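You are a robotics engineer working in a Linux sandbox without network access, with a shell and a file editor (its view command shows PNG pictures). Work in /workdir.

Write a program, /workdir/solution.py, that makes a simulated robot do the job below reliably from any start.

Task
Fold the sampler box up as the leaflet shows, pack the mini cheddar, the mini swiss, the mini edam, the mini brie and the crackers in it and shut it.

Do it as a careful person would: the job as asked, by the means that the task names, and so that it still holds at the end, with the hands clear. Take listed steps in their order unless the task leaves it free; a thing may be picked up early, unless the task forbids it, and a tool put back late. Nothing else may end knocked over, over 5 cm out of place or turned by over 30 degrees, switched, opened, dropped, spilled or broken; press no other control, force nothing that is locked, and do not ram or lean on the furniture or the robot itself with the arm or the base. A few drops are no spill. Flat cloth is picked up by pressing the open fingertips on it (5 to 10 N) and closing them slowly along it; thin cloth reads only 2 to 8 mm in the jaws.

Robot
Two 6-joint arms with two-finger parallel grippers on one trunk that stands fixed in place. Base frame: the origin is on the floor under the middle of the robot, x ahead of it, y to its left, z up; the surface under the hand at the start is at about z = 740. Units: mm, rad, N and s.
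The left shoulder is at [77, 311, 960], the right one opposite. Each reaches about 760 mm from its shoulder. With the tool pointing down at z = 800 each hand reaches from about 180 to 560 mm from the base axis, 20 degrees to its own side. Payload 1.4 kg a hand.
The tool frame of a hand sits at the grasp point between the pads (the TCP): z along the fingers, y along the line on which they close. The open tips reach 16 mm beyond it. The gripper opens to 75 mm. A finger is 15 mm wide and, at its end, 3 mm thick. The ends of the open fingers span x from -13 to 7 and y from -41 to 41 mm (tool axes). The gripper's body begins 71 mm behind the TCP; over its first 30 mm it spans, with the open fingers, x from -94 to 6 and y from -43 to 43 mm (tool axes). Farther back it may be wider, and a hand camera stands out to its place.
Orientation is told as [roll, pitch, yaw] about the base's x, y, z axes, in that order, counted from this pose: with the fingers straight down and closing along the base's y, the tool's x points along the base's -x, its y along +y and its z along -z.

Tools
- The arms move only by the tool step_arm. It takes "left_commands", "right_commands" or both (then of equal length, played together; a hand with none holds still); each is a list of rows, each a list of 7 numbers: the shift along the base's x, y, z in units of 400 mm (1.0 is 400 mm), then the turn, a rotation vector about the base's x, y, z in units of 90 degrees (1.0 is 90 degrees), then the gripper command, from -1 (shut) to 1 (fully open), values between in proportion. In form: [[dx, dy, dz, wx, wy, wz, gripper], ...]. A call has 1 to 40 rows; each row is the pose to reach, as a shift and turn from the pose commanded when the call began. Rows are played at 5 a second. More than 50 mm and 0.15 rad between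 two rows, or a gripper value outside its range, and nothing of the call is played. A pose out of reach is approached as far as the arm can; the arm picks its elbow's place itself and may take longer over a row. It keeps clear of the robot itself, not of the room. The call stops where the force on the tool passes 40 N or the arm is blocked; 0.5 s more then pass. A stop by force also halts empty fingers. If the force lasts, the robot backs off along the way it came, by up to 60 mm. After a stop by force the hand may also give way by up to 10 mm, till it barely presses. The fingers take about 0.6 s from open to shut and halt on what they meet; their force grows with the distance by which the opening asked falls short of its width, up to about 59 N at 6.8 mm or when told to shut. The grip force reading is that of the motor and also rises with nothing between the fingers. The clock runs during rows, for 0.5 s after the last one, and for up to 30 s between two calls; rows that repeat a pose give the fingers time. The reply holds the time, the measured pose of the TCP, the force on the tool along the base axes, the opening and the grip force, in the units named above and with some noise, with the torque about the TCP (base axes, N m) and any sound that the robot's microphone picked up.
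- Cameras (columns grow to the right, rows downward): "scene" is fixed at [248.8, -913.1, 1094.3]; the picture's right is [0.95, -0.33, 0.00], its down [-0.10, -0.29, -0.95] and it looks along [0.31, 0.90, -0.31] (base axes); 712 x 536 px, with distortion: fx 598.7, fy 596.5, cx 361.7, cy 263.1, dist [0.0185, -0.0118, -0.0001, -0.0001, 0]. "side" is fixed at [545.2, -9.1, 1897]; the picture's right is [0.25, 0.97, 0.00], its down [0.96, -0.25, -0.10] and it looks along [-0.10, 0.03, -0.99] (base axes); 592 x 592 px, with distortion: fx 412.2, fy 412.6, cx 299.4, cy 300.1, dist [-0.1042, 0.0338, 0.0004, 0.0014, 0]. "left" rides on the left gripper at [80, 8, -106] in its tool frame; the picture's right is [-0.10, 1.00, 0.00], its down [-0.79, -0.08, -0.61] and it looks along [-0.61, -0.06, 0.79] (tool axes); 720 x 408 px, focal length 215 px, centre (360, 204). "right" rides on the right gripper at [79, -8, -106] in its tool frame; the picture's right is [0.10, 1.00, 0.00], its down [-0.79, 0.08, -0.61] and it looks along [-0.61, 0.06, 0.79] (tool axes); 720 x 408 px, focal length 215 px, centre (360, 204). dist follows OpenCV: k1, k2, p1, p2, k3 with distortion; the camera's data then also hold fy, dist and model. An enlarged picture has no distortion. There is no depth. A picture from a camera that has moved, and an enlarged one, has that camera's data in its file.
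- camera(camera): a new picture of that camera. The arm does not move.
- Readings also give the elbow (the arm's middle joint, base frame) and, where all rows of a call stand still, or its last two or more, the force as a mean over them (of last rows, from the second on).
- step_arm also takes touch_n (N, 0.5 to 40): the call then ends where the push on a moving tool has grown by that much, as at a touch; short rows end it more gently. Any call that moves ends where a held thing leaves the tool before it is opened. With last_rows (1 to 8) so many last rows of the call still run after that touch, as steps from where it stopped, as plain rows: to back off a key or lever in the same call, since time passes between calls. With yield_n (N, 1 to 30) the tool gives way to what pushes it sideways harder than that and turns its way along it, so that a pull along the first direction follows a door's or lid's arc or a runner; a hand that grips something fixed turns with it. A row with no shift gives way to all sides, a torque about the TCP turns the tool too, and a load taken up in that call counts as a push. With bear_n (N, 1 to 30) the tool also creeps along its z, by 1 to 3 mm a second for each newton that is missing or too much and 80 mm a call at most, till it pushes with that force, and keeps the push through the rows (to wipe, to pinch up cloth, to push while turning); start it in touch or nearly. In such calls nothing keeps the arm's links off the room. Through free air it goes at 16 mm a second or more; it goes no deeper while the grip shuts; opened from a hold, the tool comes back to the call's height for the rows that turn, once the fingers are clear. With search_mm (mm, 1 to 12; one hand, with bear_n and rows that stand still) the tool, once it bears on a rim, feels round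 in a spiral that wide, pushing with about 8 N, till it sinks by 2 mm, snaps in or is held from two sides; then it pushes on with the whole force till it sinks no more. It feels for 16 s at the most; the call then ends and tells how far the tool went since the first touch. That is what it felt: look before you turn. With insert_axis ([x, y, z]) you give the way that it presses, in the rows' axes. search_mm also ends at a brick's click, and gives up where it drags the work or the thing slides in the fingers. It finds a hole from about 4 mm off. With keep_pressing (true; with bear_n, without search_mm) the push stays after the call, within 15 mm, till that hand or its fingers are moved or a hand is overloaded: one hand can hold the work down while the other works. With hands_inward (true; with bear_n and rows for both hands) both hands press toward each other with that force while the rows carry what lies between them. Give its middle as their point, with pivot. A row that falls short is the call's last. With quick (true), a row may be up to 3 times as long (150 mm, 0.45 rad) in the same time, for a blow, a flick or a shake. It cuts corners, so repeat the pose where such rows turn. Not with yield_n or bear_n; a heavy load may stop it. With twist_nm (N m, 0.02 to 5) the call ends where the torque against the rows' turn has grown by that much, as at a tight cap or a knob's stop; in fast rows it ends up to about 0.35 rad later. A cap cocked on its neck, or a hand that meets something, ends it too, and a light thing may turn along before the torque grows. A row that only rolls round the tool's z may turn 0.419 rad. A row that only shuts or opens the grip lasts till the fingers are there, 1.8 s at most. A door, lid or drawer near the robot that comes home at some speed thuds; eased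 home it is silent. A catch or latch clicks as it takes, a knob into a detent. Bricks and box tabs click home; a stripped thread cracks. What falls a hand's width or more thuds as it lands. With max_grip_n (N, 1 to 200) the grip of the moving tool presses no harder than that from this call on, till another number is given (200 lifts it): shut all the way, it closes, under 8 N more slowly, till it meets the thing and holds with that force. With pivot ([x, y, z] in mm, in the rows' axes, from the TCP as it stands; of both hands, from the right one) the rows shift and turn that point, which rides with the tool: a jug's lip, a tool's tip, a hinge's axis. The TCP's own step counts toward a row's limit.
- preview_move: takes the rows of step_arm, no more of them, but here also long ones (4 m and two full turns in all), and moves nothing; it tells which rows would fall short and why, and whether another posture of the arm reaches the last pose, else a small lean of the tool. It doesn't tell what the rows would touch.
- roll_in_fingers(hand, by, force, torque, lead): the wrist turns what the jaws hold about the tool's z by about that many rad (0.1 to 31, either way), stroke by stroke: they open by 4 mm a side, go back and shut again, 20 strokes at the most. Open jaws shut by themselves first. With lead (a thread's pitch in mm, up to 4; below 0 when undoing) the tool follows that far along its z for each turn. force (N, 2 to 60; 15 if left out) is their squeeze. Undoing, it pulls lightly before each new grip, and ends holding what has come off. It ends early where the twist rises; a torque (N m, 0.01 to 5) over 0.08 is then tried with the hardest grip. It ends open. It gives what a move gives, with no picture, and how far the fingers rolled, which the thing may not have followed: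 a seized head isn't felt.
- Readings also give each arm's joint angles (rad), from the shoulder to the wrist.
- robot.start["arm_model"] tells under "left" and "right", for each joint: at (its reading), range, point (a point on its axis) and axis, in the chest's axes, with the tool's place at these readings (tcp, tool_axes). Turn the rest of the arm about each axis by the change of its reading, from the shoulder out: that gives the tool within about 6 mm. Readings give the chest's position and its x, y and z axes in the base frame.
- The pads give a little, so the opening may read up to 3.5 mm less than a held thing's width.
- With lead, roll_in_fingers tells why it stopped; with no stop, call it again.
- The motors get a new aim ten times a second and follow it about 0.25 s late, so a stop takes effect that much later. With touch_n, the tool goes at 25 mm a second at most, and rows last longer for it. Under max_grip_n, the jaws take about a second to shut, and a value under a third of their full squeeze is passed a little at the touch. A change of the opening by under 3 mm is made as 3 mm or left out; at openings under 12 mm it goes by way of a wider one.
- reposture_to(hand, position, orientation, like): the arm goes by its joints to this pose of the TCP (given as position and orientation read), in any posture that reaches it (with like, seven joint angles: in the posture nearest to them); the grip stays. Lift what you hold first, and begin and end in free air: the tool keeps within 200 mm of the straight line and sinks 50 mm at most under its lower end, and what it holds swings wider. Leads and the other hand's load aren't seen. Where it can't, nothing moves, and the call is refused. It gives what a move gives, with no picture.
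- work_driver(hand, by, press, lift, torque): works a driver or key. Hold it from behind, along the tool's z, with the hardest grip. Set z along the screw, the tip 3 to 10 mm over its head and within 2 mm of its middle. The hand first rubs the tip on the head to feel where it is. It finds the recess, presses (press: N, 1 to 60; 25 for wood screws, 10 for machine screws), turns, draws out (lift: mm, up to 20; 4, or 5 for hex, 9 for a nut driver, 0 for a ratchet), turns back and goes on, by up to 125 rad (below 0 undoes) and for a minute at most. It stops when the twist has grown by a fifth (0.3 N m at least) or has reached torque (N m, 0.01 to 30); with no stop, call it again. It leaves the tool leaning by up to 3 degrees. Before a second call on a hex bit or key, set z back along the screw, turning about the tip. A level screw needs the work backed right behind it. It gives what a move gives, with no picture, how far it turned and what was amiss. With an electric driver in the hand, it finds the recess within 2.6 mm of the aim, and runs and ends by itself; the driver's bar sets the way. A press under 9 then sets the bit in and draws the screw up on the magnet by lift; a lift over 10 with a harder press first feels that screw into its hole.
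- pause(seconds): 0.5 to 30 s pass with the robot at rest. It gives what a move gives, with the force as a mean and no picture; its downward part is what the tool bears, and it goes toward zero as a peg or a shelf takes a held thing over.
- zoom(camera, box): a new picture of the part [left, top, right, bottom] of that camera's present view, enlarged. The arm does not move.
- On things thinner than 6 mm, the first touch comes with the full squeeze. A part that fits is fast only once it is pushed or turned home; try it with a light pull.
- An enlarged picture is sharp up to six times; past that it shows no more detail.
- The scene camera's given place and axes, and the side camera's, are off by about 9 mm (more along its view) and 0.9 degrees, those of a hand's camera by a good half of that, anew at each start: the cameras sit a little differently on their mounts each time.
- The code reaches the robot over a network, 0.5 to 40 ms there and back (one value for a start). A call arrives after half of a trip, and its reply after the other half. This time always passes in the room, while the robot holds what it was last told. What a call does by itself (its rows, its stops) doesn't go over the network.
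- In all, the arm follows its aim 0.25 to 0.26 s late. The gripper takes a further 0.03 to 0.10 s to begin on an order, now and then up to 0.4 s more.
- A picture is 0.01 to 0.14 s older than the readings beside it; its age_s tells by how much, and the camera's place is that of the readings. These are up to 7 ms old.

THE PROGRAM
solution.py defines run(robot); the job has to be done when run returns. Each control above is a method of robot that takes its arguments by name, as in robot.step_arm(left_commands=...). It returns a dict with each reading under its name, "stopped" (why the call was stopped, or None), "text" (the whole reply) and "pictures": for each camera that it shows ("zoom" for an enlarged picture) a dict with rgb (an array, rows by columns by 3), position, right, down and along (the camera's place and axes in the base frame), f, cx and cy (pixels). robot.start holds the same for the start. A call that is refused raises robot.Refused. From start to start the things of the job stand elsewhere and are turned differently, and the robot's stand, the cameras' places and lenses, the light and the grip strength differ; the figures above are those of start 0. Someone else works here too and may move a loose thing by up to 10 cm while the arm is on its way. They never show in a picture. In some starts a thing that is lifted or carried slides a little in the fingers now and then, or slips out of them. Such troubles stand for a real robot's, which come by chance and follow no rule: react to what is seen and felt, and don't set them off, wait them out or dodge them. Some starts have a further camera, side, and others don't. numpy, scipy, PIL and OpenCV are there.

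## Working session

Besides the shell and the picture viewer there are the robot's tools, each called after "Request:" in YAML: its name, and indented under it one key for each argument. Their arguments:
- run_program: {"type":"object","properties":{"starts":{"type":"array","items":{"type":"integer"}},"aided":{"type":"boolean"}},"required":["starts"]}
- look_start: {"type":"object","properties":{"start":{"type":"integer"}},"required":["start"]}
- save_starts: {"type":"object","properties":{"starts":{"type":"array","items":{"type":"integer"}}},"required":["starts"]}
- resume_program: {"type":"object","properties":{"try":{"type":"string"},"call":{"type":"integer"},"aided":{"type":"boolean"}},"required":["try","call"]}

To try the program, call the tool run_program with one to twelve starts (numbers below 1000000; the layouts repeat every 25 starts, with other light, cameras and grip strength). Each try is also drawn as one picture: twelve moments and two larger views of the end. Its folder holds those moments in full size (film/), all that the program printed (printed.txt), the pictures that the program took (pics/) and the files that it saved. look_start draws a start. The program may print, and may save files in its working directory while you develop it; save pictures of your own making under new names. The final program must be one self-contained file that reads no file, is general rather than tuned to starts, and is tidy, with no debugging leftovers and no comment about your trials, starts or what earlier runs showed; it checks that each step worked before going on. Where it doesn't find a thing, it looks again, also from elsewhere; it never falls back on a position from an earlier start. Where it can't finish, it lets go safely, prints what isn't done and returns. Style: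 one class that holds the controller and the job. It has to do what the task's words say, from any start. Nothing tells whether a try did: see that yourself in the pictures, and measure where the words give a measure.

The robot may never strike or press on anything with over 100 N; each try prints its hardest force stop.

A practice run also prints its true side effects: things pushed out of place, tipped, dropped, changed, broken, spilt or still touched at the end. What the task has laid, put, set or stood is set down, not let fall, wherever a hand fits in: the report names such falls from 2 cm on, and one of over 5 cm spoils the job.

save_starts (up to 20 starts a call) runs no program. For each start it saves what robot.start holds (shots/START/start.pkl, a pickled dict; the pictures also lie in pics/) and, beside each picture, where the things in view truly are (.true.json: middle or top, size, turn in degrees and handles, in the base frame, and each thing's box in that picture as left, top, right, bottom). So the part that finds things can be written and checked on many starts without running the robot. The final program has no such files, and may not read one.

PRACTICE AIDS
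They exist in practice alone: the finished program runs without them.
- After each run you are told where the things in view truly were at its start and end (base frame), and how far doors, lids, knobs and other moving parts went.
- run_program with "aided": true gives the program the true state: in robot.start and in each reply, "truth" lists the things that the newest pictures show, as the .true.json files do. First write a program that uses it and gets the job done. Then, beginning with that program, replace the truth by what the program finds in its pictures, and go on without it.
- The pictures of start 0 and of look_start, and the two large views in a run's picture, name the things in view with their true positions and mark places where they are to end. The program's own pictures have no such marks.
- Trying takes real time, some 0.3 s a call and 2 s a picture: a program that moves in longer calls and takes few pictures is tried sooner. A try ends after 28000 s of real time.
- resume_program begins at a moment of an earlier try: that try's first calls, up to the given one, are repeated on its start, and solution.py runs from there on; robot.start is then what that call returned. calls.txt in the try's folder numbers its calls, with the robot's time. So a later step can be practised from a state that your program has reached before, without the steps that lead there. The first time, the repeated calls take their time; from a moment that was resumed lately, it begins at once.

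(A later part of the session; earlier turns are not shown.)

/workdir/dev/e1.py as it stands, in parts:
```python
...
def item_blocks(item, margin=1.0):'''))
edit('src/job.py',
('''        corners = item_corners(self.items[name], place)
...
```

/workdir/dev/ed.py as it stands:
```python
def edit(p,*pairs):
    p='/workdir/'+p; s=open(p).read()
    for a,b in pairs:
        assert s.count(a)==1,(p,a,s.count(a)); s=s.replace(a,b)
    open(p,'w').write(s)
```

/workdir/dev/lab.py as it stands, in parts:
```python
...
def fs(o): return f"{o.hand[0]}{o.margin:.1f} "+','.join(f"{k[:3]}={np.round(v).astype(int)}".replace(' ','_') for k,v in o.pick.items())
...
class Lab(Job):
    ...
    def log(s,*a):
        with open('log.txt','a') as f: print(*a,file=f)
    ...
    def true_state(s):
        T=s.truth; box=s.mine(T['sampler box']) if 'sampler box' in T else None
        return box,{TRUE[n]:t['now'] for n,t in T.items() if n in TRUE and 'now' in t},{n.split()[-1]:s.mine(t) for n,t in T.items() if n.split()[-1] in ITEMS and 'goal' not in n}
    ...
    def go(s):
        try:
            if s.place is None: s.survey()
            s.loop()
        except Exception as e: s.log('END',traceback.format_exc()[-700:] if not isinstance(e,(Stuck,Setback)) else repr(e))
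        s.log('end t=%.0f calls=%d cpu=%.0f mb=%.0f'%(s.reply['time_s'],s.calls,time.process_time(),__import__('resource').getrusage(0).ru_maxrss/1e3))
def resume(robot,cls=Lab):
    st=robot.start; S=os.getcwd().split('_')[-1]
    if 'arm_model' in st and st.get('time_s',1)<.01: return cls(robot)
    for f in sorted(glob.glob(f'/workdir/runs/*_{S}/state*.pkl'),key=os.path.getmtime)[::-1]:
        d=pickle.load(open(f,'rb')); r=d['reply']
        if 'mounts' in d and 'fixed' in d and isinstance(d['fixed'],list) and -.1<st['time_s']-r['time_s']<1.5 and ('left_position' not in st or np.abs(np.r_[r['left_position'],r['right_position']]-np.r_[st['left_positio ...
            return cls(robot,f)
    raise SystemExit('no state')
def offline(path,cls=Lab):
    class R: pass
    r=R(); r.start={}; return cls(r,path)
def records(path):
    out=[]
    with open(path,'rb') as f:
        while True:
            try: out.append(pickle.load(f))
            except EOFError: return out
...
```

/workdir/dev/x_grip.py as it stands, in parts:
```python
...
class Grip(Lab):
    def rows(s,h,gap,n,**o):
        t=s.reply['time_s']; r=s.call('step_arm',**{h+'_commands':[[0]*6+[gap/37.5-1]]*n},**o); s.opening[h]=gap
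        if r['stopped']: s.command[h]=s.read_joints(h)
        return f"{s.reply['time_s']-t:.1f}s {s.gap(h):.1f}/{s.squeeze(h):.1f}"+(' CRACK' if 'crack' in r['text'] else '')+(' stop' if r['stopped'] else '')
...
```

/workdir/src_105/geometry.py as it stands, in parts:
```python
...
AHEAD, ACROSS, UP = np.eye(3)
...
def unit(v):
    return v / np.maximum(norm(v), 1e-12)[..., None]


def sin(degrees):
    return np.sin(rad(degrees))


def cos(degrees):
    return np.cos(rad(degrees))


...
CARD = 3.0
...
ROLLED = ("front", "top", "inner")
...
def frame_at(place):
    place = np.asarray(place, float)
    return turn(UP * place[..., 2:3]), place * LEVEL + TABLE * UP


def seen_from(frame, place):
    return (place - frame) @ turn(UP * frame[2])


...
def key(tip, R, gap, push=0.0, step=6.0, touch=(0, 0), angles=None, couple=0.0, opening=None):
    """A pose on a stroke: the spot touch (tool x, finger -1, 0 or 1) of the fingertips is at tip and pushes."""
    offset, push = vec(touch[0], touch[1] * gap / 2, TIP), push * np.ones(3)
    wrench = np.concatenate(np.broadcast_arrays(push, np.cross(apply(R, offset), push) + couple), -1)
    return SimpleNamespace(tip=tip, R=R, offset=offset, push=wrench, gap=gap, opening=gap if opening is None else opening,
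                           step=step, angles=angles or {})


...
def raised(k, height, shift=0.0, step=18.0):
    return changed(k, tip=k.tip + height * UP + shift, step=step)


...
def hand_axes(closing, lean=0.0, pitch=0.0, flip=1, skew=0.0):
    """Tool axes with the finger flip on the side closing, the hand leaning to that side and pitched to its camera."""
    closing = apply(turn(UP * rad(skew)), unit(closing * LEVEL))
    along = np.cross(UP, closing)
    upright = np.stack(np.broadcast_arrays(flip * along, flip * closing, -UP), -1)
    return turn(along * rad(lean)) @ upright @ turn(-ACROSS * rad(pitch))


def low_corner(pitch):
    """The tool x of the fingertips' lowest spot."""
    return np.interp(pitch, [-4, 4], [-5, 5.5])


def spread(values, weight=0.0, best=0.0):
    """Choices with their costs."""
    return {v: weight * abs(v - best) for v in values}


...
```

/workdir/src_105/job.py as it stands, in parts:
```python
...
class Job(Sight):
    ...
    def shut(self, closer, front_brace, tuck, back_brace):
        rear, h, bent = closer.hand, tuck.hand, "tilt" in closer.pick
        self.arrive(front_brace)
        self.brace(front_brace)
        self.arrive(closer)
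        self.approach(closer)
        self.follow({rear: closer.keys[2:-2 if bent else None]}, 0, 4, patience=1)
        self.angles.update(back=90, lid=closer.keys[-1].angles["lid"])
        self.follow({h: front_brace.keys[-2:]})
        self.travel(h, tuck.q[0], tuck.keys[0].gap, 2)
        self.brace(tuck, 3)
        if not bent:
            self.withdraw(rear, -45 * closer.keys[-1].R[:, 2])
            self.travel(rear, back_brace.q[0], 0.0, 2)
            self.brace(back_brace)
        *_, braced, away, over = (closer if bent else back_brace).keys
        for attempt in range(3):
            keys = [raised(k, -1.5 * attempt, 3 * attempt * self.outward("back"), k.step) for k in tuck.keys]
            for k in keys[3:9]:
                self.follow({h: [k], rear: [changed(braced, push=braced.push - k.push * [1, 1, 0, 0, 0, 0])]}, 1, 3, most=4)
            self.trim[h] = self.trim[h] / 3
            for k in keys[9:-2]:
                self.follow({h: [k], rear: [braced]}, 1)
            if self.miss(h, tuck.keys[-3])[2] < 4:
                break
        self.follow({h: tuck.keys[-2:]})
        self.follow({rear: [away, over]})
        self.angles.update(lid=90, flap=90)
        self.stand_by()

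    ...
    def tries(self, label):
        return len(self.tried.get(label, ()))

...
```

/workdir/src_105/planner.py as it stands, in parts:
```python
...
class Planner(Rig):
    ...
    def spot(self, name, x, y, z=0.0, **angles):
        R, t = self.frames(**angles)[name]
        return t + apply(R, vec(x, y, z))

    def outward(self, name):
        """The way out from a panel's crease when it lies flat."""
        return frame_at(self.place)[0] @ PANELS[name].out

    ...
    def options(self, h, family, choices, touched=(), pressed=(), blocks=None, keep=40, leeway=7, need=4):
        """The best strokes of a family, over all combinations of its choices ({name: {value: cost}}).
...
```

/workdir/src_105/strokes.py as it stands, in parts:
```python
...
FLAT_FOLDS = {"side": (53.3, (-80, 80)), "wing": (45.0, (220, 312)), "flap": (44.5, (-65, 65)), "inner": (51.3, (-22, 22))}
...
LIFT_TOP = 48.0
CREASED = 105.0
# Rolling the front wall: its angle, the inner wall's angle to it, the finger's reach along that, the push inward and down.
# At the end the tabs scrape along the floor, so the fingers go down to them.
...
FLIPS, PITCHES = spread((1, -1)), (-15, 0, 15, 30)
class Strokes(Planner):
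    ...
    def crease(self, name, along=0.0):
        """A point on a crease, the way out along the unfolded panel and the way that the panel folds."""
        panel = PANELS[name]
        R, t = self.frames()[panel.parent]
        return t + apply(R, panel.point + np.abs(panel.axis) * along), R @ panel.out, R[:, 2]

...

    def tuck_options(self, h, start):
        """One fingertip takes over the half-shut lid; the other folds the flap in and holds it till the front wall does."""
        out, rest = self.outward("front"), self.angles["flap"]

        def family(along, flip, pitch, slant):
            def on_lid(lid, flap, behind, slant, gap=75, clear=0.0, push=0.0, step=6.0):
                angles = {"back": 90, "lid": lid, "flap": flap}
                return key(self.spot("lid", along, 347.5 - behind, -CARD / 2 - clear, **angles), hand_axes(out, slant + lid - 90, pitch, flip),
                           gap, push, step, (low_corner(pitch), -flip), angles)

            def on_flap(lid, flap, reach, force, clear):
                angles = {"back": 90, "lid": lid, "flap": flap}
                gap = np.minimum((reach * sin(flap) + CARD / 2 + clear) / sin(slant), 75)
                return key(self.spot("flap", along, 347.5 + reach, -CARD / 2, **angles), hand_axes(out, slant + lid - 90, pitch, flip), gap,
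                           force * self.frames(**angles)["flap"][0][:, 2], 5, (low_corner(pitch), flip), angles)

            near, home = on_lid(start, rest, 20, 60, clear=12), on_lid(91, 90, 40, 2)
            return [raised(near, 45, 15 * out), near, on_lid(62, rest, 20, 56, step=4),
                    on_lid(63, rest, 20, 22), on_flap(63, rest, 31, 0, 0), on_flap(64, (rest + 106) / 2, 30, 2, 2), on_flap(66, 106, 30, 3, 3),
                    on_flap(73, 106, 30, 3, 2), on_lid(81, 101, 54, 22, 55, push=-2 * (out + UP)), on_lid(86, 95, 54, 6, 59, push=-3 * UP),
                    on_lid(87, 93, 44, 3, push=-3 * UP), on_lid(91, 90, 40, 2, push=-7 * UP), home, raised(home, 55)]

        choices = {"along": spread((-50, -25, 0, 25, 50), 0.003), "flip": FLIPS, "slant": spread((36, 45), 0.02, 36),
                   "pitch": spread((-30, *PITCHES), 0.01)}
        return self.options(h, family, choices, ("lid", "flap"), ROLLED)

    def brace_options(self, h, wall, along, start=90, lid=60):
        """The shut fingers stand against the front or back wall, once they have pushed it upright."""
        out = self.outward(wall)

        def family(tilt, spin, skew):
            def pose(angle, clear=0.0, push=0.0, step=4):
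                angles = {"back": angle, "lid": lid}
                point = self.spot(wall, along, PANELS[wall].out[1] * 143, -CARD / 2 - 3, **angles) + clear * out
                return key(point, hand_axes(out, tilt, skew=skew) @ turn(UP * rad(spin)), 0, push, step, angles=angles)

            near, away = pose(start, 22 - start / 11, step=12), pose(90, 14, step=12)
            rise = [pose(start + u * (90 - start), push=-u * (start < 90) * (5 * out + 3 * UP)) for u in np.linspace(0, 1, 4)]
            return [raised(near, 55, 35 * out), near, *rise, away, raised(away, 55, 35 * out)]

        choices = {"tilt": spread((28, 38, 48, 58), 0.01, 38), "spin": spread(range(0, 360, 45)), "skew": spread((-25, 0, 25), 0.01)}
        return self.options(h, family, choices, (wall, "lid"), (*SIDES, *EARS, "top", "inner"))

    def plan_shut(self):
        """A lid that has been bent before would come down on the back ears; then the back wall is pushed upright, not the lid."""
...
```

```bash
cd /workdir/dev; cat > t_s.py <<'E'
from lab import *
for d in sorted(glob.glob('/workdir/runs/10[145]_start*')):
    L=open(d+'/log.txt').read().split('\n'); i=[k for k,l in enumerate(L) if re.match(r'@\d+ t=\d+ shut the lid',l)]
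    if not i: continue
    a=int(L[i[0]].split()[0][1:]); b=int(L[i[1]].split()[0][1:]) if len(i)>1 else 1e9
    h='left' if L[i[0]].split('|')[2].strip()[0]=='l' else 'right'; rows=[]
    for m in records(d+'/moves.pkl'):
        if a<=m['n']<=b and (m[h]['push'].any()):
            A,o=frame_at(m['place']); x=m[h]; p,R=x['pose']; tips=sorted([((p+R@[0,s*x['gap']/2,15]-o)@A) for s in (1,-1)],key=lambda t:t[1])
            y=m[OTHER[h]]; r=((y['pose'][0]+y['pose'][1][:,2]*15-o)@A)
            rows.append('%.0f,%.0f/%.0f(%.0f)'%(tips[0][1],tips[0][2],tips[1][2],r[1]))
    print(d[-12:],L[i[0]].split('|')[2],len(rows),re.search(r'off \[.*?\]|$',L[i[0]+1]).group(0)); print('    ',*rows[:10])
E
python t_s.py
```

```text
/101_start13  l1.4 alo=50,fli=1,sla=36,pit=15  10 
     -96,121/129(103) -88,116/125(106) -80,106/118(104) -83,91/107(106) -87,81/101(106) -90,70/86(106) -91,65/77(107) -97,61/63(108) -125,60/59(107) -129,49/53(108)
/101_start14  l1.1 alo=-50,fli=1,sla=36,pit=0  11 
     -95,122/130(104) -89,116/126(106) -85,112/124(106) -80,105/117(106) -83,87/104(106) -85,79/98(106) -86,74/90(106) -91,61/72(106) -95,59/59(107) -124,54/54(107)
s/101_start3  l1.1 alo=25,fli=1,sla=36,pit=30  10 
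     -94,123/132(105) -91,114/123(107) -83,106/118(106) -88,90/106(107) -87,84/102(107) -90,73/88(107) -91,67/78(107) -98,61/62(108) -131,58/56(106) -129,49/53(107)
104_start251  l2.1 alo=50,fli=1,sla=36,pit=15  11 
     -96,124/132(106) -89,116/125(107) -88,113/123(106) -79,105/117(107) -80,92/109(107) -84,82/100(107) -87,72/88(107) -91,64/76(107) -97,61/62(107) -122,61/61(107)
104_start255  l1.7 alo=-25,fli=1,sla=36,pit=0  11 
     -94,121/130(105) -89,115/125(106) -86,112/123(106) -81,105/118(106) -82,89/105(106) -85,80/99(106) -86,72/87(107) -91,62/74(106) -97,59/60(108) -129,55/54(106)
104_start256  l1.4 alo=50,fli=1,sla=36,pit=15  10 
     -95,122/131(105) -89,115/125(106) -80,107/119(105) -84,91/107(106) -85,83/101(106) -88,72/88(107) -91,64/75(107) -96,61/62(107) -128,59/57(107) -128,49/53(105)
104_start258  l1.2 alo=-50,fli=1,sla=36,pit=0  36 off [10.5 34.   3.6]
     -96,118/126(105) -89,115/126(106) -86,114/124(106) -80,104/116(106) -82,92/108(106) -85,78/96(106) -88,71/85(106) -91,83/86(107) -108,81/86(107) -106,74/84(105)
104_start259  l1.2 alo=25,fli=1,sla=36,pit=30  9 
     -97,123/131(106) -89,117/126(106) -84,108/119(106) -88,93/108(106) -89,80/99(107) -89,65/76(107) -97,63/64(107) -129,59/58(107) -127,49/54(107)
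104_start260  l1.0 alo=25,fli=1,sla=36,pit=30  10 
     -94,125/133(105) -88,116/126(106) -84,107/118(106) -89,91/107(106) -90,81/100(106) -91,72/86(106) -91,66/78(106) -98,62/61(107) -126,60/59(106) -124,48/54(106)
105_start253  l1.1 alo=25,fli=1,sla=36,pit=30  40 off [-5.  26.  -4.3]
     -97,123/131(104) -85,117/127(106) -87,109/119(107) -88,95/110(107) -89,84/102(107) -90,74/89(107) -89,70/82(107) -91,69/70(108) -115,67/69(107) -113,58/66(106)
105_start261  l1.2 alo=-50,fli=1,sla=36,pit=0  10 
     -94,121/129(104) -91,112/121(106) -78,108/120(105) -82,93/109(106) -82,81/99(106) -86,70/85(106) -89,63/74(106) -96,58/59(107) -125,55/54(107) -124,46/51(106)
105_start262  l0.9 alo=25,fli=1,sla=36,pit=30  24 off [-9.  34.1 -4.2]
     -95,122/131(106) -89,116/125(106) -87,105/115(106) -92,90/104(107) -92,83/101(107) -89,72/87(107) -92,65/77(107) -95,61/62(107) -119,61/62(105) -117,60/65(107)
105_start263  l1.4 alo=50,fli=1,sla=36,pit=15  11 
     -97,125/132(105) -90,116/125(106) -87,111/122(105) -79,106/118(106) -83,90/106(106) -85,81/100(106) -89,71/87(106) -91,65/76(106) -96,61/62(108) -127,59/58(105)
105_start265  l1.5 alo=50,fli=1,sla=36,pit=30  23 off [-4.  29.8 -6. ]
     -98,124/131(105) -89,117/126(106) -86,107/118(105) -90,95/110(106) -91,82/100(106) -92,64/76(107) -97,62/63(106) -118,63/64(105) -115,58/64(106) -118,65/66(105)
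105_start266  l1.1 alo=-50,fli=1,sla=36,pit=0  10 
     -96,123/131(105) -88,111/121(106) -81,107/120(106) -82,93/108(106) -86,79/97(106) -89,71/86(107) -91,62/73(106) -95,58/58(108) -123,56/55(106) -124,44/49(106)
105_start267  r1.2 alo=-25,fli=-1,sla=36,pit=30  10 
     -98,123/131(105) -89,116/125(106) -81,107/119(106) -84,93/109(106) -86,81/101(106) -88,74/89(107) -91,65/77(106) -96,62/63(107) -130,58/56(106) -129,50/55(106)
105_start268  l1.0 alo=50,fli=1,sla=36,pit=30  10 
     -95,123/131(104) -89,117/127(106) -79,107/119(105) -83,93/109(106) -84,85/103(106) -87,75/91(106) -90,65/77(105) -99,62/62(107) -129,60/58(106) -128,50/54(106)
105_start270  l1.2 alo=-50,fli=1,sla=36,pit=0  10 
     -96,122/130(105) -87,114/124(105) -82,101/113(105) -82,91/106(106) -84,79/97(106) -84,76/92(107) -90,61/72(106) -96,59/59(107) -125,55/54(107) -123,46/51(106)
105_start273  l0.9 alo=-25,fli=1,sla=36,pit=0  11 
     -97,121/128(102) -89,115/125(108) -87,109/120(103) -78,107/119(106) -80,94/110(106) -84,78/97(106) -86,72/88(107) -91,61/72(107) -96,59/60(108) -127,56/55(107)
```

```bash
cd /workdir; cat > solution.py <<'E'
import sys; sys.path.insert(0,'/workdir/dev')
from lab import *
class W(Watch):
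    watch=('shut','brace','withdraw'); chunk=20; cams=('scene','left','right'); names=('back','lid','flap','wing+','wing-'); span=150
    around=staticmethod(lambda s: s.spot('base',0,-30,60))
    def peek(s,tag,k=None,h=None):
        super().peek(tag,k,h)
        box,a,it=s.true_state()
        if box is not None: s.log('          items',*[f'{n}={seen_from(box,p)[:2].round()}' for n,p in it.items()])
def run(robot):
    c=resume(robot,W); c.stop_after=lambda s: s.tries('shut the lid')>=1; c.go()
E
```

```text
(no output)
```

Request:
resume_program:
  try: "105_start253"
  call: 2229
  aided: true

```text
start 253: the program ran to its end; ended at 1921 s after 360 calls; force stops 0; side effects: none; picture: runs/106_start253/film.png
truly, at the start (base frame, mm): sampler box middle [441.0, -62.0, 741.0], turned -166.0 degrees; mini cheddar middle [425.0, 234.0, 751.0], turned -41.0 degrees; sampler box inside top [441.0, -63.0, 743.0], turned -166.0 degrees; mini swiss middle [297.0, -288.0, 751.0], turned -74.0 degrees; mini edam middle [635.0, 233.0, 751.0], turned -65.0 degrees; mini brie middle [505.0, 339.0, 751.0], turned -116.0 degrees; crackers middle [574.0, -518.0, 751.0], turned -179.0 degrees; sampler box right back ear middle [353.0, -216.0, 741.0], turned to 0.0 degrees (shut 90.0, open 0.0); sampler box back wall middle [473.0, -186.0, 741.0], turned to -0.0 degrees (shut 90.0, open 0.0); sampler box right lid wing middle [395.0, -336.0, 741.0], turned to 0.0 degrees (shut 90.0, open 0.0); sampler box right side middle [322.0, -92.0, 741.0], turned to 0.0 degrees (shut 90.0, open 0.0); sampler box lid middle [503.0, -305.0, 741.0], turned to 0.0 degrees (shut 90.0, open 0.0); sampler box inner wall middle [395.0, 120.0, 741.0], turned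 to 0.0 degrees (shut 90.0, open 0.0); sampler box right front ear middle [290.0, 32.0, 741.0], turned to -0.0 degrees (shut 90.0, open 0.0); sampler box wall top middle [402.0, 92.0, 741.0], turned to -0.0 degrees (shut 90.0, open 0.0); sampler box front wall middle [409.0, 63.0, 741.0], turned to -0.0 degrees (shut 90.0, open 0.0)
truly, at the end (base frame, mm): sampler box middle [396.0, 42.0, 741.0], turned 179.0 degrees; mini cheddar middle [405.0, 35.0, 754.0], turned -2.0 degrees; sampler box inside top [396.0, 40.0, 743.0], turned 179.0 degrees; mini swiss middle [353.0, 85.0, 754.0], turned -179.0 degrees; mini edam middle [439.0, 85.0, 754.0], turned -3.0 degrees; mini brie middle [433.0, -10.0, 754.0], turned -1.0 degrees; crackers middle [356.0, -13.0, 754.0], turned -178.0 degrees; sampler box lid flap middle [397.0, 104.0, 922.0], turned to -30.4 degrees (shut 90.0, open 0.0); sampler box wall top middle [398.0, 140.0, 795.0], turned to 82.0 degrees (shut 90.0, open 0.0); sampler box front wall middle [398.0, 143.0, 768.0], turned to 89.5 degrees (shut 90.0, open 0.0); sampler box inner wall middle [398.0, 136.0, 769.0], turned to 97.1 degrees (shut 90.0, open 0.0); sampler box left front ear middle [465.0, 138.0, 768.0], turned to 89.6 degrees (shut 90.0, open 0.0); sampler box right lid wing middle [305.0, 31.0, 833.0], turned to 93.7 degrees (shut 90.0, open 0.0); sampler box right back ear middle [326.0, -55.0, 768.0], turned to 89.2 degrees (shut 90.0, open 0.0); sampler box right side middle [299.0, 44.0, 768.0], turned to 89.5 degrees (shut 90.0, open 0.0); sampler box back wall middle [393.0, -63.0, 768.0], turned to 83.3 degrees (shut 90.0, open 0.0)
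truly, parts that move: sampler box right back ear turns from 90 (shut) to 0 (open) degrees: 0 at the start, -76.1 to 161.6 on the way, 89.2 at the end; sampler box back wall turns from 90 (shut) to 0 (open) degrees: -0 at the start, -0.8 to 90.5 on the way, 83.3 at the end; sampler box right lid wing turns from 90 (shut) to 0 (open) degrees: 0 at the start, 0 to 172 on the way, 93.7 at the end; sampler box right side turns from 90 (shut) to 0 (open) degrees: 0 at the start, 0 to 160.5 on the way, 89.5 at the end; sampler box lid turns from 90 (shut) to 0 (open) degrees: 0 at the start, -1.6 to 93.4 on the way, 62.9 at the end; sampler box inner wall turns from 90 (shut) to 0 (open) degrees: 0 at the start, -0.2 to 109.4 on the way, 97.1 at the end; sampler box right front ear turns from 90 (shut) to 0 (open) degrees: -0 at the start, -76.2 to 172 on the way, 89.6 at the end; sampler box wall top turns from 90 (shut) to 0 (open) degrees: -0 at the start, -0.7 to 103.3 on the way, 82 at the end
[ WARN:0@1623.156] global loadsave.cpp:1063 imwrite_ Unsupported depth image for selected encoder is fallbacked to CV_8U.
```

```bash
cd /workdir; grep -v "^          items" runs/106_start253/log.txt | cut -c1-220 | sed -n '1,42p'; grep "^          items" runs/106_start253/log.txt | sed -n '1p;12p;16p'
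```

```text
   -> [fix l [0 5 0]] 36.0/49.0/0.1 36.0/39.9/6.1
     goods: WRONG brie [-8.8  0.9  0.4]
@2229 t=1767 shut the lid 2.8 r2.0 alo=-62,fli=-1,ske=0,lea=55,pit=20 | l4.6 til=38,spi=315,ske=0 | l1.1 alo=25,fli=1,sla=36,pit=30 | r4.3 til=38,spi=180,ske=0
     2262 want back=90 lid=60 | flap=55 box [ 0.9  0.1 -0.4] miss [-1.3 -1.7 -2. ] F [-0.8 -0.6 -0.5] gap 0.0/0
     2299 want back=91 lid=58 | flap=55 w-=98 lid=61 w+=94 box [ 0.9  2.1 -0.4] miss [ 2.7 -1.9  0.2] F [1.8 2.8 1.8] gap 75.0/0
     2305 want back=90 lid=60 | flap=55 w-=98 lid=61 w+=94 box [ 0.9  2.1 -0.4] miss [-0.2  3.8 -3.7] F [-0.3  0.3 -1.3] gap 0.0/0
     2329 want back=90 lid=62 flap=55 | flap=56 lid=62 w-=98 w+=94 box [ 0.9  2.1 -0.4] miss [ 3.9  3.2 -0.2] F [ 0.5 -0.3  1.9] gap 75.0/0
     2335 want  | flap=56 lid=62 w-=98 w+=94 box [ 0.9  2.1 -0.4] miss [ 0.  -0.1 -0.2] F [ 1.2  0.5 -0.3] gap 75.0/0
     2341 want  | flap=56 lid=62 w+=94 w-=98 box [ 0.9  2.1 -0.4] miss [-0.9 -1.1 -1. ] F [-2.2 -0.5 -0.5] gap 75.0/0
     2363 want back=90 lid=60 | flap=56 back=90 lid=62 w+=94 box [ 0.9  2.1 -0.4] miss [-0.9  1.1  1.7] F [0.1 1.7 1.4] gap 0.0/0
     2371 want back=90 lid=63 flap=55 | back=90 flap=56 lid=64 w+=94 box [ 0.9  1.1 -0.4] miss [ 0.8 -2.3 -1. ] F [ 1.8 -2.1 -0.5] gap 75.0/0
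     2379 want back=90 lid=63 flap=55 | flap=56 back=90 lid=64 w+=94 box [ 0.9  1.1 -0.4] miss [ 0.9 -1.6 -2.9] F [-1.4  2.   0.9] gap 45.0/0
     2387 want back=90 lid=64 flap=80 | back=90 flap=65 lid=70 w+=94 box [ 0.9  1.1 -0.4] miss [-1.1  1.9 -0.4] F [-0.  -1.1  1.8] gap 57.1/0
     2393 want back=90 lid=66 flap=106 | back=90 flap=60 lid=74 w+=94 box [ 0.9  1.1 -0.4] miss [-1.5 -6.3  4.9] F [-0.8 -4.9  2.3] gap 57.4/2
     2401 want back=90 lid=73 flap=106 | back=90 flap=59 lid=83 w+=94 box [ 0.9  1.1 -0.4] miss [-1.5 -6.7 -1.2] F [-0.2 -4.8  2.9] gap 57.4/2
     2407 want back=90 lid=81 flap=101 | back=90 flap=35 lid=87 w+=94 box [ 0.9  1.1 -0.4] miss [-5.4 -1.7  2.2] F [ 1.1 -4.4  5.2] gap 54.4/1
     2413 want back=90 lid=86 flap=95 | back=90 flap=33 lid=87 w+=94 box [ 0.9  1.1 -0.4] miss [-6.9  4.4  3.5] F [ 2.2 -1.4  4.4] gap 57.3/0
     2419 want back=90 lid=87 flap=93 | back=90 flap=38 lid=87 w+=94 box [ 0.9  0.1 -0.4] miss [-0.2 10.9  1.3] F [-2.7  3.5  2.6] gap 75.0/0
     2425 want back=90 lid=91 flap=90 | back=90 flap=31 lid=87 w+=94 box [ 0.9  0.1 -0.4] miss [-0.7 15.2 11.1] F [ 1.4  2.3 12.6] gap 75.0/1
     2437 want back=90 lid=63 flap=55 | flap=44 back=86 lid=64 w+=94 box [ 4.9 -2.9  0.6] miss [-5.8  6.9 11.1] F [ 0.5 -0.7 -1.1] gap 74.8/0
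     2445 want back=90 lid=63 flap=55 | flap=45 back=84 lid=68 w+=94 box [ 4.9 -3.9  0.6] miss [-4.  -5.9  2.2] F [-2.1 -0.7  1.7] gap 62.2/2
     2453 want back=90 lid=64 flap=80 | flap=36 back=85 lid=73 w+=94 box [4.9 2.1 0.6] miss [ -3.  -22.7  -0.9] F [ -0.4 -12.    7.9] gap 65.0/6
     2463 want back=90 lid=66 flap=106 | flap=26 back=86 lid=79 box [4.9 3.1 1.6] miss [ -1.3 -40.4  -5.5] F [  2.  -18.4   8.6] gap 68.5/7
     2473 want back=90 lid=73 flap=106 | flap=31 back=87 lid=83 box [3.9 4.1 0.6] miss [ -4.4 -35.3  -6.3] F [  2.3 -15.4   6.6] gap 70.0/6
     2481 want back=90 lid=81 flap=101 | flap=11 back=87 lid=90 box [3.9 5.1 0.6] miss [ -7.7 -34.3 -13.1] F [  0.9 -18.2   2.5] gap 72.5/6
     2487 want back=90 lid=86 flap=95 | flap=-11 back=88 lid=91 box [3.9 5.1 0.6] miss [ -9.4 -28.9  -3.2] F [ 0.5 -7.3  5.1] gap 71.8/1
     2493 want back=90 lid=87 flap=93 | flap=-9 back=88 lid=91 box [3.9 4.1 0.6] miss [ -7.4 -11.4  -2. ] F [-2.4 -2.5  2.9] gap 75.0/0
     2499 want back=90 lid=91 flap=90 | back=88 lid=90 box [3.9 4.1 0.6] miss [-8.1 -6.6  9.7] F [ 2.3 -2.8 14.7] gap 75.1/0
     2511 want back=90 lid=63 flap=55 | flap=21 back=84 lid=65 w+=94 box [ 3.9 -4.9  0.6] miss [-7.1 13.1 10.6] F [-0.4  0.1 -0.5] gap 75.0/0
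     2519 want back=90 lid=63 flap=55 | flap=27 back=84 lid=67 w+=94 box [ 2.9 -2.9  0.6] miss [-9.3 -5.4  4.9] F [-2.5 -1.8  2.7] gap 63.8/2
     2527 want back=90 lid=64 flap=80 | flap=21 back=85 lid=70 w+=94 box [3.9 3.1 0.6] miss [ -8.3 -17.2   7.5] F [ -1.6 -12.9   8.9] gap 65.8/6
     2537 want back=90 lid=66 flap=106 | flap=5 back=86 lid=77 box [3.9 4.1 0.6] miss [ -5.5 -37.5  -2.1] F [ -0.3 -17.4   8. ] gap 70.6/8
     2547 want back=90 lid=73 flap=106 | flap=6 back=87 lid=83 box [3.9 5.1 0.6] miss [ -6.4 -35.   -5.3] F [  1.1 -14.1   5.1] gap 72.8/7
     2555 want back=90 lid=81 flap=101 | back=88 flap=-80 lid=93 box [4.9 1.1 0.6] miss [-5.4 -1.3 -2.6] F [ 1.7 -9.1  1.4] gap 70.6/4
     2561 want back=90 lid=86 flap=95 | flap=-88 back=88 lid=93 box [ 9.9 -6.9  0.6] miss [ 0.1 -8.8 -4.9] F [ 0.8 -3.1  2.3] gap 57.8/1
     2567 want back=90 lid=87 flap=93 | back=88 flap=-83 lid=92 w+=94 box [10.8 -8.9  0.6] miss [ 2.3 13.6  0.3] F [-1.9  3.1  0.1] gap 74.8/0
     2573 want back=90 lid=91 flap=90 | back=88 flap=-81 lid=92 w+=94 box [10.8 -8.9  0.6] miss [ 3.5 17.9 15.1] F [ 2.7  3.3 13.6] gap 74.5/0
     2579 want back=90 lid=91 flap=90 | flap=-38 back=86 lid=70 w+=94 box [  7.8 -13.9  -1.4] miss [-5.3 15.   7.3] F [ 0.8 -0.4 -0.8] gap 74.8/0
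     2585 want back=90 lid=60 | flap=-38 lid=71 back=85 w+=94 box [  7.8 -13.9  -1.4] miss [ -1.7 -19.3   8. ] F [ 0.5 -1.1 -1.2] gap 0.0/0
end t=1921 calls=2589 cpu=8 mb=259
          items cheddar=[-9.  5.] swiss=[ 42. -43.] edam=[-39. -45.] brie=[-38.  49.] crackers=[38. 54.]
          items cheddar=[-9.  4.] swiss=[ 42. -44.] edam=[-40. -46.] brie=[-37.  49.] crackers=[38. 54.]
          items cheddar=[-9.  4.] swiss=[ 42. -43.] edam=[-39. -45.] brie=[-37.  49.] crackers=[39. 54.]
```

```bash
cd /workdir; cat dev/ed.py; grep -n "def key" -A16 src/geometry.py; grep -n "def low_corner" -A5 src/geometry.py;  grep -n "def hand_balls" -B14 -A14 src/geometry.py; grep -n "def raised" -A4 src/geometry.py; grep -n "^def state_of" -B25 -A62 src/vision.py
```

```text
def edit(p,*pairs):
    p='/workdir/'+p; s=open(p).read()
    for a,b in pairs:
        assert s.count(a)==1,(p,a,s.count(a)); s=s.replace(a,b)
    open(p,'w').write(s)
399:def key(tip, R, gap, push=0.0, step=6.0, touch=(0, 0), angles=None, couple=0.0, opening=None):
400-    """A pose on a stroke: the spot touch (tool x, finger -1, 0 or 1) of the fingertips is at tip and pushes."""
401-    offset, push = vec(touch[0], touch[1] * gap / 2, TIP), push * np.ones(3)
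402-    wrench = np.concatenate(np.broadcast_arrays(push, np.cross(apply(R, offset), push) + couple), -1)
403-    return SimpleNamespace(tip=tip, R=R, offset=offset, push=wrench, gap=gap, opening=gap if opening is None else opening,
404-                           step=step, angles=angles or {})
405-
406-
407:def key_row(k, i):
408-    """One key, or several, out of a batch."""
409-    def row(value):
410-        return value if np.ndim(value) < 2 else value[i, 0] if np.ndim(i) == 0 and value.shape[1] == 1 else value[i]
411-
412-    fields = {name: row(value) for name, value in vars(k).items() if name not in ("R", "angles")}
413-    return SimpleNamespace(**fields, R=k.R[i] if k.R.ndim > 2 else k.R, angles={name: row(a) for name, a in k.angles.items()})
414-
415-
416-def raised(k, height, shift=0.0, step=18.0):
417-    return changed(k, tip=k.tip + height * UP + shift, step=step)
418-
419-
420-def pushing(k, share):
421-    return changed(k, push=share * k.push)
422-
423-
432:def low_corner(pitch):
433-    """The tool x of the fingertips' lowest spot."""
434-    return np.interp(pitch, [-4, 4], [-5, 5.5])
435-
436-
437-def spread(values, weight=0.0, best=0.0):
352-        balls += [(x, side * r, z, r, side) for x in np.linspace(heel + r, 7 - r, int((7 - heel) / max(2 * r, 8)) + 1)]
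353-    return balls
354-
355-
356-HAND_BALLS = np.array(finger_balls(1) + finger_balls(-1) + [(x, y, -78, 22, 0) for x in (-75, -45, -15) for y in (-22, 22)]
357-                      + [(-45, 0, z, 32, 0) for z in (-110, -145, -180)]
358-                      + [(15, 0, -122, 12, 0), (45, 0, -122, 12, 0), (87, 0, -117, 22, 0)])
359-IS_TIP = HAND_BALLS[:, 2] > 0
360-GUARD_BALLS = np.array([(-45, 0, -166, 35), (-45, 0, -125, 35), (80, 0, -110, 18)]
361-                       + [(x, y, -80, 30) for x in (-70, -18) for y in (-20, 20)]
362-                       + [(-5, y, z, 22) for y in (-20, 20) for z in (0, -40)], float)
363-CHEST = (np.eye(3), vec(-13, 0, 847.5), vec(197, 430, 57.5))
364-
365-
366:def hand_balls(p, R, gap):
367-    """Centres (..., n, 3) and radii of balls that fill the hand."""
368-    local = HAND_BALLS[:, :3] + (gap * HAND_BALLS[:, 4] / 2)[..., None] * ACROSS
369-    return p[..., None, :] + local @ np.swapaxes(R, -1, -2), HAND_BALLS[:, 3]
370-
371-
372-def arm_balls(arm, q):
373-    """Balls that cover the arm and half the room that it keeps from the other one."""
374-    p, R, points, axes = forward(arm, q)
375-    normal, wrist = axes[..., 1, :], points[..., 4, :]
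376-    shoulder, elbow, fore = (points[..., i, :] - normal * dot(points[..., i, :] - wrist, normal) for i in (1, 2, 3))
377-    crook = elbow + 30 * np.cross(unit(fore - elbow), normal)
378-    links = ([(shoulder + u * (elbow - shoulder), 56) for u in (0.5, 0.7, 0.85)] + [(elbow, 68), (fore, 54), (wrist, 48)]
379-             + [(crook + u * (fore - crook), 45) for u in np.arange(0.15, 0.95, 0.15)] + [((fore + wrist) / 2, 48)])
380-    hand = p[..., None, :] + GUARD_BALLS[:, :3] @ np.swapaxes(R, -1, -2)
416:def raised(k, height, shift=0.0, step=18.0):
417-    return changed(k, tip=k.tip + height * UP + shift, step=step)
418-
419-
420-def pushing(k, share):
198-
199-
200-def panel_marks(name, step=7.0):
201-    """Points on a panel's rims, the rims' directions, points that fill the panel, and the area that each of those stands for."""
202-    outline, rims = PANELS[name].outline, []
203-    for a, b in zip(outline, np.roll(outline, -1, 0)):
204-        along, count = unit(b - a), int(norm(b - a) / step + 0.5)
205-        for i in range(count):
206-            p = a + (b - a) * (i + 0.5) / count
207-            beyond = (float(p[0] + 0.6 * along[1]), float(p[1] - 0.6 * along[0]))
208-            creased = any(cv2.pointPolygonTest(other.outline, beyond, False) > 0 for other in PANELS.values())
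209-            rims += [[*p, z * CARD / 2, *along, 0] for z in ((-1,) if creased else (-1, 1))]
210-    spacing, low, size = 4.5 + 0.04 * np.ptp(outline, axis=0).min(), outline.min(0), np.ptp(outline, axis=0)
211-    spots = low + size * scattered(size.prod() // spacing ** 2)
212-    faces = [[x, y, 0] for x, y in spots if cv2.pointPolygonTest(outline, (x, y), False) > 0]
213-    return SimpleNamespace(rims=np.array(rims, np.float32), faces=np.array(faces, np.float32), area=spacing ** 2)
214-
215-
216-MARKS = {name: panel_marks(name) for name in PANELS}
217-BOUNDS = np.array([[panel.outline.min(0) + 1, panel.outline.max(0) - 1] for panel in PANELS.values()])
218-ENTRIES = ["x", "y", "yaw", *(name for name in CREASES if name != "top")]
219-RANGES = {**dict.fromkeys(EARS, (-60, 126, 3)), **dict.fromkeys((*SIDES, *WINGS, "flap"), (0, 126, 3)),
220-          "front": (0, 100, 5), "inner": (0, 181, 7.5), "back": (0, 96, 4.5), "lid": (-4, 96, 4)}
221-
222-
223:def state_of(place, angles):
224-    return np.r_[place[:2], np.degrees(place[2]), [angles[name] + angles["top"] * (name == "inner") for name in ENTRIES[3:]]]
225-
226-
227-def meaning(state):
228-    """The place and the crease angles of a state, or of several."""
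229-    angles = dict(zip(ENTRIES[3:], state.T[3:]))
230-    top = np.interp(angles["inner"], [0, 22, 60, 130, 180], [0, 3, 50, 58, 80])
231-    return state[..., :3] * [1, 1, rad(1)], {**angles, "top": top, "inner": angles["inner"] - top}
232-
233-
234-def frames_of(states):
235-    place, angles = meaning(states)
236-    frames = panel_frames(place, {name: a[:, None] for name, a in angles.items()})
237-    return {name: (R.astype(np.float32), t[:, None].astype(np.float32)) for name, (R, t) in frames.items()}
238-
239-
240-def outline_of(name, frame):
241-    return frame[1] + np.pad(PANELS[name].outline, ((0, 0), (0, 1))) @ np.swapaxes(frame[0], -1, -2)
242-
243-
244-def silhouette(view, frames):
245-    """The pixels that the panels cover."""
246-    mask = np.zeros(view.card.shape, np.uint8)
247-    for name, frame in frames.items():
248-        cv2.fillPoly(mask, [np.clip(project(view.picture, view.pose, outline_of(name, frame)), -9000, 9000).astype(np.int32)], 1)
249-    return mask
250-
251-
252-def cover_score(views, images, frames, names, stride=1):
253-    """For each state, the sum of the views' images over what the named panels cover."""
254-    score = 0
255-    for name in names:
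256-        (R, t), marks = frames[name], MARKS[name]
257-        points = marks.faces[::stride] @ R.transpose(0, 2, 1) + t
258-        for view, image in zip(views, images):
259-            facing = np.abs(dot(unit(points.mean(1) - view.pose[1]), R[..., 2]))[:, 0]
260-            score = score + probe(view, image, points).sum(1) * (facing + 0.05) * marks.area * stride / 60
261-    return score
262-
263-
264-def rims_of(frames, names, stride=1):
265-    """For each state, points on the named panels' rims and the rims' directions."""
266-    return [np.concatenate([MARKS[name].rims[::stride, i:i + 3] @ frames[name][0].transpose(0, 2, 1) + (i == 0) * frames[name][1]
267-                            for name in names], 1) for i in (0, 3)]
268-
269-
270-def in_sight(views, frames, points):
271-    """For each view, which of the points no panel hides."""
272-    axes, origins = (np.stack(part, 1) for part in zip(*frames.values()))
273-    local = (points[:, None] - origins) @ axes
274-    for view in views:
275-        eye = (view.pose[1].astype(np.float32) - origins) @ axes
276-        share = local[..., 2] / (local[..., 2] - eye[..., 2] + 1e-6)
277-        hidden = (share > 6e-4) & (share < 1)
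278-        for i in (0, 1):
279-            spot = local[..., i] + share * (eye[..., i] - local[..., i])
280-            hidden &= (spot > BOUNDS[:, 0, i, None]) & (spot < BOUNDS[:, 1, i, None])
281-        yield ~hidden.any(1)
282-
283-
284-def rim_score(views, blur, frames, names, stride=1):
285-    """For each state, how well edges in the pictures follow the named panels' rims."""
```

```bash
cd /workdir/dev; cat > t_e.py <<'E'
from ed import edit
s=open('/workdir/src/strokes.py').read()
a=s.index('    def tuck_options'); b=s.index('    def brace_options')
new='''    def tuck_options(self, h, start):
        """One fingertip takes over the half-shut lid; the other pad catches the flap's edge, folds it in and holds it till the front wall does."""
        out, rest, length = self.outward("front"), self.angles["flap"], FLAT_FOLDS["flap"][0]

        def family(along, flip, pitch, slant):
            def on_lid(lid, flap, behind, slant, gap=75, clear=0.0, push=0.0, step=6.0):
                angles = {"back": 90, "lid": lid, "flap": flap}
                return key(self.spot("lid", along, 347.5 - behind, -CARD / 2 - clear, **angles), hand_axes(out, slant + lid - 90, pitch, flip),
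                           gap, push, step, (low_corner(pitch), -flip), angles)

            def on_flap(lid, flap, reach, force, clear, slant=slant):
                angles, R = {"back": 90, "lid": lid, "flap": flap}, hand_axes(out, slant + lid - 90, pitch, flip)
                reach, past = min(reach, length), max(reach - length, 0)
                gap = np.minimum((reach * sin(flap) + past * cos(slant) + CARD / 2 + clear) / sin(slant), 75)
                point = self.spot("flap", along, 347.5 + reach, -CARD / 2, **angles) + past * hand_axes(out, slant + lid - 90)[..., 2]
                return key(point, R, gap, force * unit(self.crease("lid", along)[0] - point), 5, (low_corner(pitch), flip), angles)

            near, home = on_lid(start, rest, 30, 60, clear=12), on_lid(91, 90, 40, 2)
            return [raised(near, 45, 15 * out), near, on_lid(62, rest, 30, 56, step=4), on_lid(63, rest, 30, slant),
                    on_flap(63, rest, 54, 0, 0), on_flap(63, 80, 51, 2, 1), on_flap(64, 100, 46, 3, 1), on_flap(66, TUCKED, 32, 3, 2),
                    on_flap(73, TUCKED, 30, 3, 2), on_flap(80, TUCKED - 2, 24, 3, 0, 26), on_lid(86, 95, 54, 6, 59, push=-3 * UP),
                    on_lid(87, 93, 44, 3, push=-3 * UP), on_lid(91, 90, 40, 2, push=-7 * UP), home, raised(home, 55)]

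        choices = {"along": spread((-50, -25, 0, 25, 50), 0.003), "flip": FLIPS, "slant": spread((41, 47), 0.02, 41),
                   "pitch": spread((-30, *PITCHES), 0.01)}
        return self.options(h, family, choices, ("lid", "flap"), ROLLED)

'''
open('/workdir/src/strokes.py','w').write(s[:a]+new+s[b:])
edit('src/strokes.py',('CREASED = 105.0\n','CREASED, TUCKED = 105.0, 110.0\n'))
edit('src/job.py',('for k in keys[3:9]:','for k in keys[3:10]:'),('for k in keys[9:-2]:','for k in keys[10:-2]:'))
E
python t_e.py; cat > t_p.py <<'E'
from lab import *
for d in sorted(glob.glob('/workdir/runs/10[45]_start*')):
    L=open(d+'/log.txt').read().split('\n'); i=[k for k,l in enumerate(L) if re.match(r'@\d+ t=\d+ shut the lid',l)]
    if not i: continue
    c=offline(d+f'/state{L[i[0]].split()[0][1:]}.pkl'); c.angles['flap']=56; p=c.plan_shut()
    print(d[-12:],L[i[0]].split('lid')[1].split()[0],L[i[0]].split('|')[2],'->','%.1f'%p.score,' | '.join(fs(o) for o in p.strokes))
E
python t_p.py; grep -n "def hand_axes" -A8 ../src/geometry.py;  grep -n "def finger_balls" -A8 ../src/geometry.py; grep -n "def merit" -A4 ../src/geometry.py
```

```text
104_start251 3.5  l2.1 alo=50,fli=1,sla=36,pit=15  -> 3.4 r1.3 alo=-62,fli=-1,ske=0,lea=45,pit=0 | l2.7 til=38,spi=315,ske=0 | l1.2 alo=50,fli=1,sla=41,pit=30 | r2.5 til=38,spi=135,ske=0
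104_start255 3.2  l1.7 alo=-25,fli=1,sla=36,pit=0  -> 2.8 r1.7 alo=62,fli=-1,ske=0,lea=55,pit=20 | l2.5 til=38,spi=0,ske=0 | l1.7 alo=-50,fli=1,sla=41,pit=0 | r4.6 til=38,spi=225,ske=0
104_start256 3.2  l1.4 alo=50,fli=1,sla=36,pit=15  -> 2.8 r2.0 alo=-62,fli=-1,ske=0,lea=55,pit=20 | l5.1 til=48,spi=0,ske=0 | l1.0 alo=25,fli=1,sla=41,pit=30 | r4.4 til=38,spi=180,ske=0
104_start258 2.8  l1.2 alo=-50,fli=1,sla=36,pit=0  -> 1.4 r2.0 alo=-62,fli=-1,ske=0,lea=55,pit=20 | l4.6 til=38,spi=315,ske=0 | l1.4 alo=50,fli=1,sla=41,pit=15 | r3.2 til=38,spi=180,ske=0
104_start259 2.7  l1.2 alo=25,fli=1,sla=36,pit=30  -> 2.2 r1.8 alo=-62,fli=-1,ske=-20,lea=55,pit=0 | l4.6 til=38,spi=315,ske=0 | l1.2 alo=25,fli=1,sla=41,pit=30 | r4.0 til=38,spi=180,ske=0
104_start260 2.8  l1.0 alo=25,fli=1,sla=36,pit=30  -> 2.6 r1.8 alo=-62,fli=-1,ske=-20,lea=55,pit=0 | l5.0 til=48,spi=0,ske=0 | l1.0 alo=25,fli=1,sla=41,pit=30 | r4.1 til=38,spi=180,ske=0
105_start253 2.8  l1.1 alo=25,fli=1,sla=36,pit=30  -> 1.6 r2.0 alo=-62,fli=-1,ske=0,lea=55,pit=20 | l4.6 til=38,spi=315,ske=0 | l1.2 alo=25,fli=1,sla=41,pit=30 | r4.3 til=38,spi=180,ske=0
105_start261 3.5  l1.2 alo=-50,fli=1,sla=36,pit=0  -> 2.5 r2.0 alo=-62,fli=-1,ske=0,lea=55,pit=20 | l4.6 til=38,spi=315,ske=0 | l1.0 alo=25,fli=1,sla=41,pit=30 | r4.4 til=38,spi=180,ske=0
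105_start262 2.7  l0.9 alo=25,fli=1,sla=36,pit=30  -> 2.1 r1.7 alo=62,fli=-1,ske=-20,lea=45,pit=0 | l3.5 til=38,spi=315,ske=0 | l2.0 alo=-50,fli=1,sla=41,pit=0 | r4.6 til=38,spi=180,ske=0
105_start263 3.2  l1.4 alo=50,fli=1,sla=36,pit=15  -> 2.6 r2.0 alo=-62,fli=-1,ske=0,lea=55,pit=20 | l4.6 til=38,spi=315,ske=0 | l1.1 alo=25,fli=1,sla=41,pit=30 | r4.6 til=38,spi=180,ske=0
105_start265 3.3  l1.5 alo=50,fli=1,sla=36,pit=30  -> 3.4 r1.4 alo=-62,fli=-1,ske=0,lea=55,pit=0 | l1.6 til=38,spi=0,ske=0 | l1.5 alo=50,fli=1,sla=41,pit=30 | r2.6 til=38,spi=135,ske=0
105_start266 3.5  l1.1 alo=-50,fli=1,sla=36,pit=0  -> 2.0 r1.5 alo=62,fli=-1,ske=0,lea=45,pit=20 | l3.1 til=38,spi=315,ske=0 | l2.1 alo=-50,fli=1,sla=41,pit=0 | r4.6 til=38,spi=180,ske=0
105_start267 2.3  r1.2 alo=-25,fli=-1,sla=36,pit=30  -> 1.2 l2.0 alo=62,fli=1,ske=0,lea=55,pit=20 | r4.7 til=48,spi=180,ske=0 | r1.2 alo=-25,fli=-1,sla=41,pit=30 | l4.6 til=38,spi=315,ske=0
105_start268 2.5  l1.0 alo=50,fli=1,sla=36,pit=30  -> 1.3 r2.0 alo=-62,fli=-1,ske=0,lea=55,pit=20 | l4.9 til=48,spi=315,ske=0 | l2.1 alo=25,fli=1,sla=41,pit=30 | r4.6 til=38,spi=180,ske=0
105_start270 3.4  l1.2 alo=-50,fli=1,sla=36,pit=0  -> 2.5 r1.9 alo=-62,fli=-1,ske=0,lea=55,pit=20 | l4.6 til=38,spi=315,ske=0 | l1.0 alo=25,fli=1,sla=41,pit=30 | r4.4 til=38,spi=180,ske=0
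105_start273 3.0  l0.9 alo=-25,fli=1,sla=36,pit=0  -> 3.2 r1.8 alo=62,fli=-1,ske=0,lea=55,pit=20 | l3.2 til=38,spi=0,ske=0 | l1.8 alo=-50,fli=1,sla=41,pit=0 | r4.6 til=38,spi=180,ske=0
424:def hand_axes(closing, lean=0.0, pitch=0.0, flip=1, skew=0.0):
425-    """Tool axes with the finger flip on the side closing, the hand leaning to that side and pitched to its camera."""
426-    closing = apply(turn(UP * rad(skew)), unit(closing * LEVEL))
427-    along = np.cross(UP, closing)
428-    upright = np.stack(np.broadcast_arrays(flip * along, flip * closing, -UP), -1)
429-    return turn(along * rad(lean)) @ upright @ turn(-ACROSS * rad(pitch))
430-
431-
432-def low_corner(pitch):
347:def finger_balls(side):
348-    """Balls (x, y, z, radius, side) in the tool's frame that fill a shut finger."""
349-    balls = []
350-    for z in (14, 8, 1, -8, -19, -32, -52):
351-        r, heel = 1.5 + 0.15 * (15 - z), np.interp(z, [-44, -35, -20, 0, 16], [-95, -62, -40, -20, -7])
352-        balls += [(x, side * r, z, r, side) for x in np.linspace(heel + r, 7 - r, int((7 - heel) / max(2 * r, 8)) + 1)]
353-    return balls
354-
355-
442:def merit(margin):
443-    return 4 * np.minimum(margin, 1) + 0.5 * np.clip(margin - 1, 0, 1.5)
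444-
445-
446-def plan_of(strokes=(), margin=-np.inf, cost=0.0):
```

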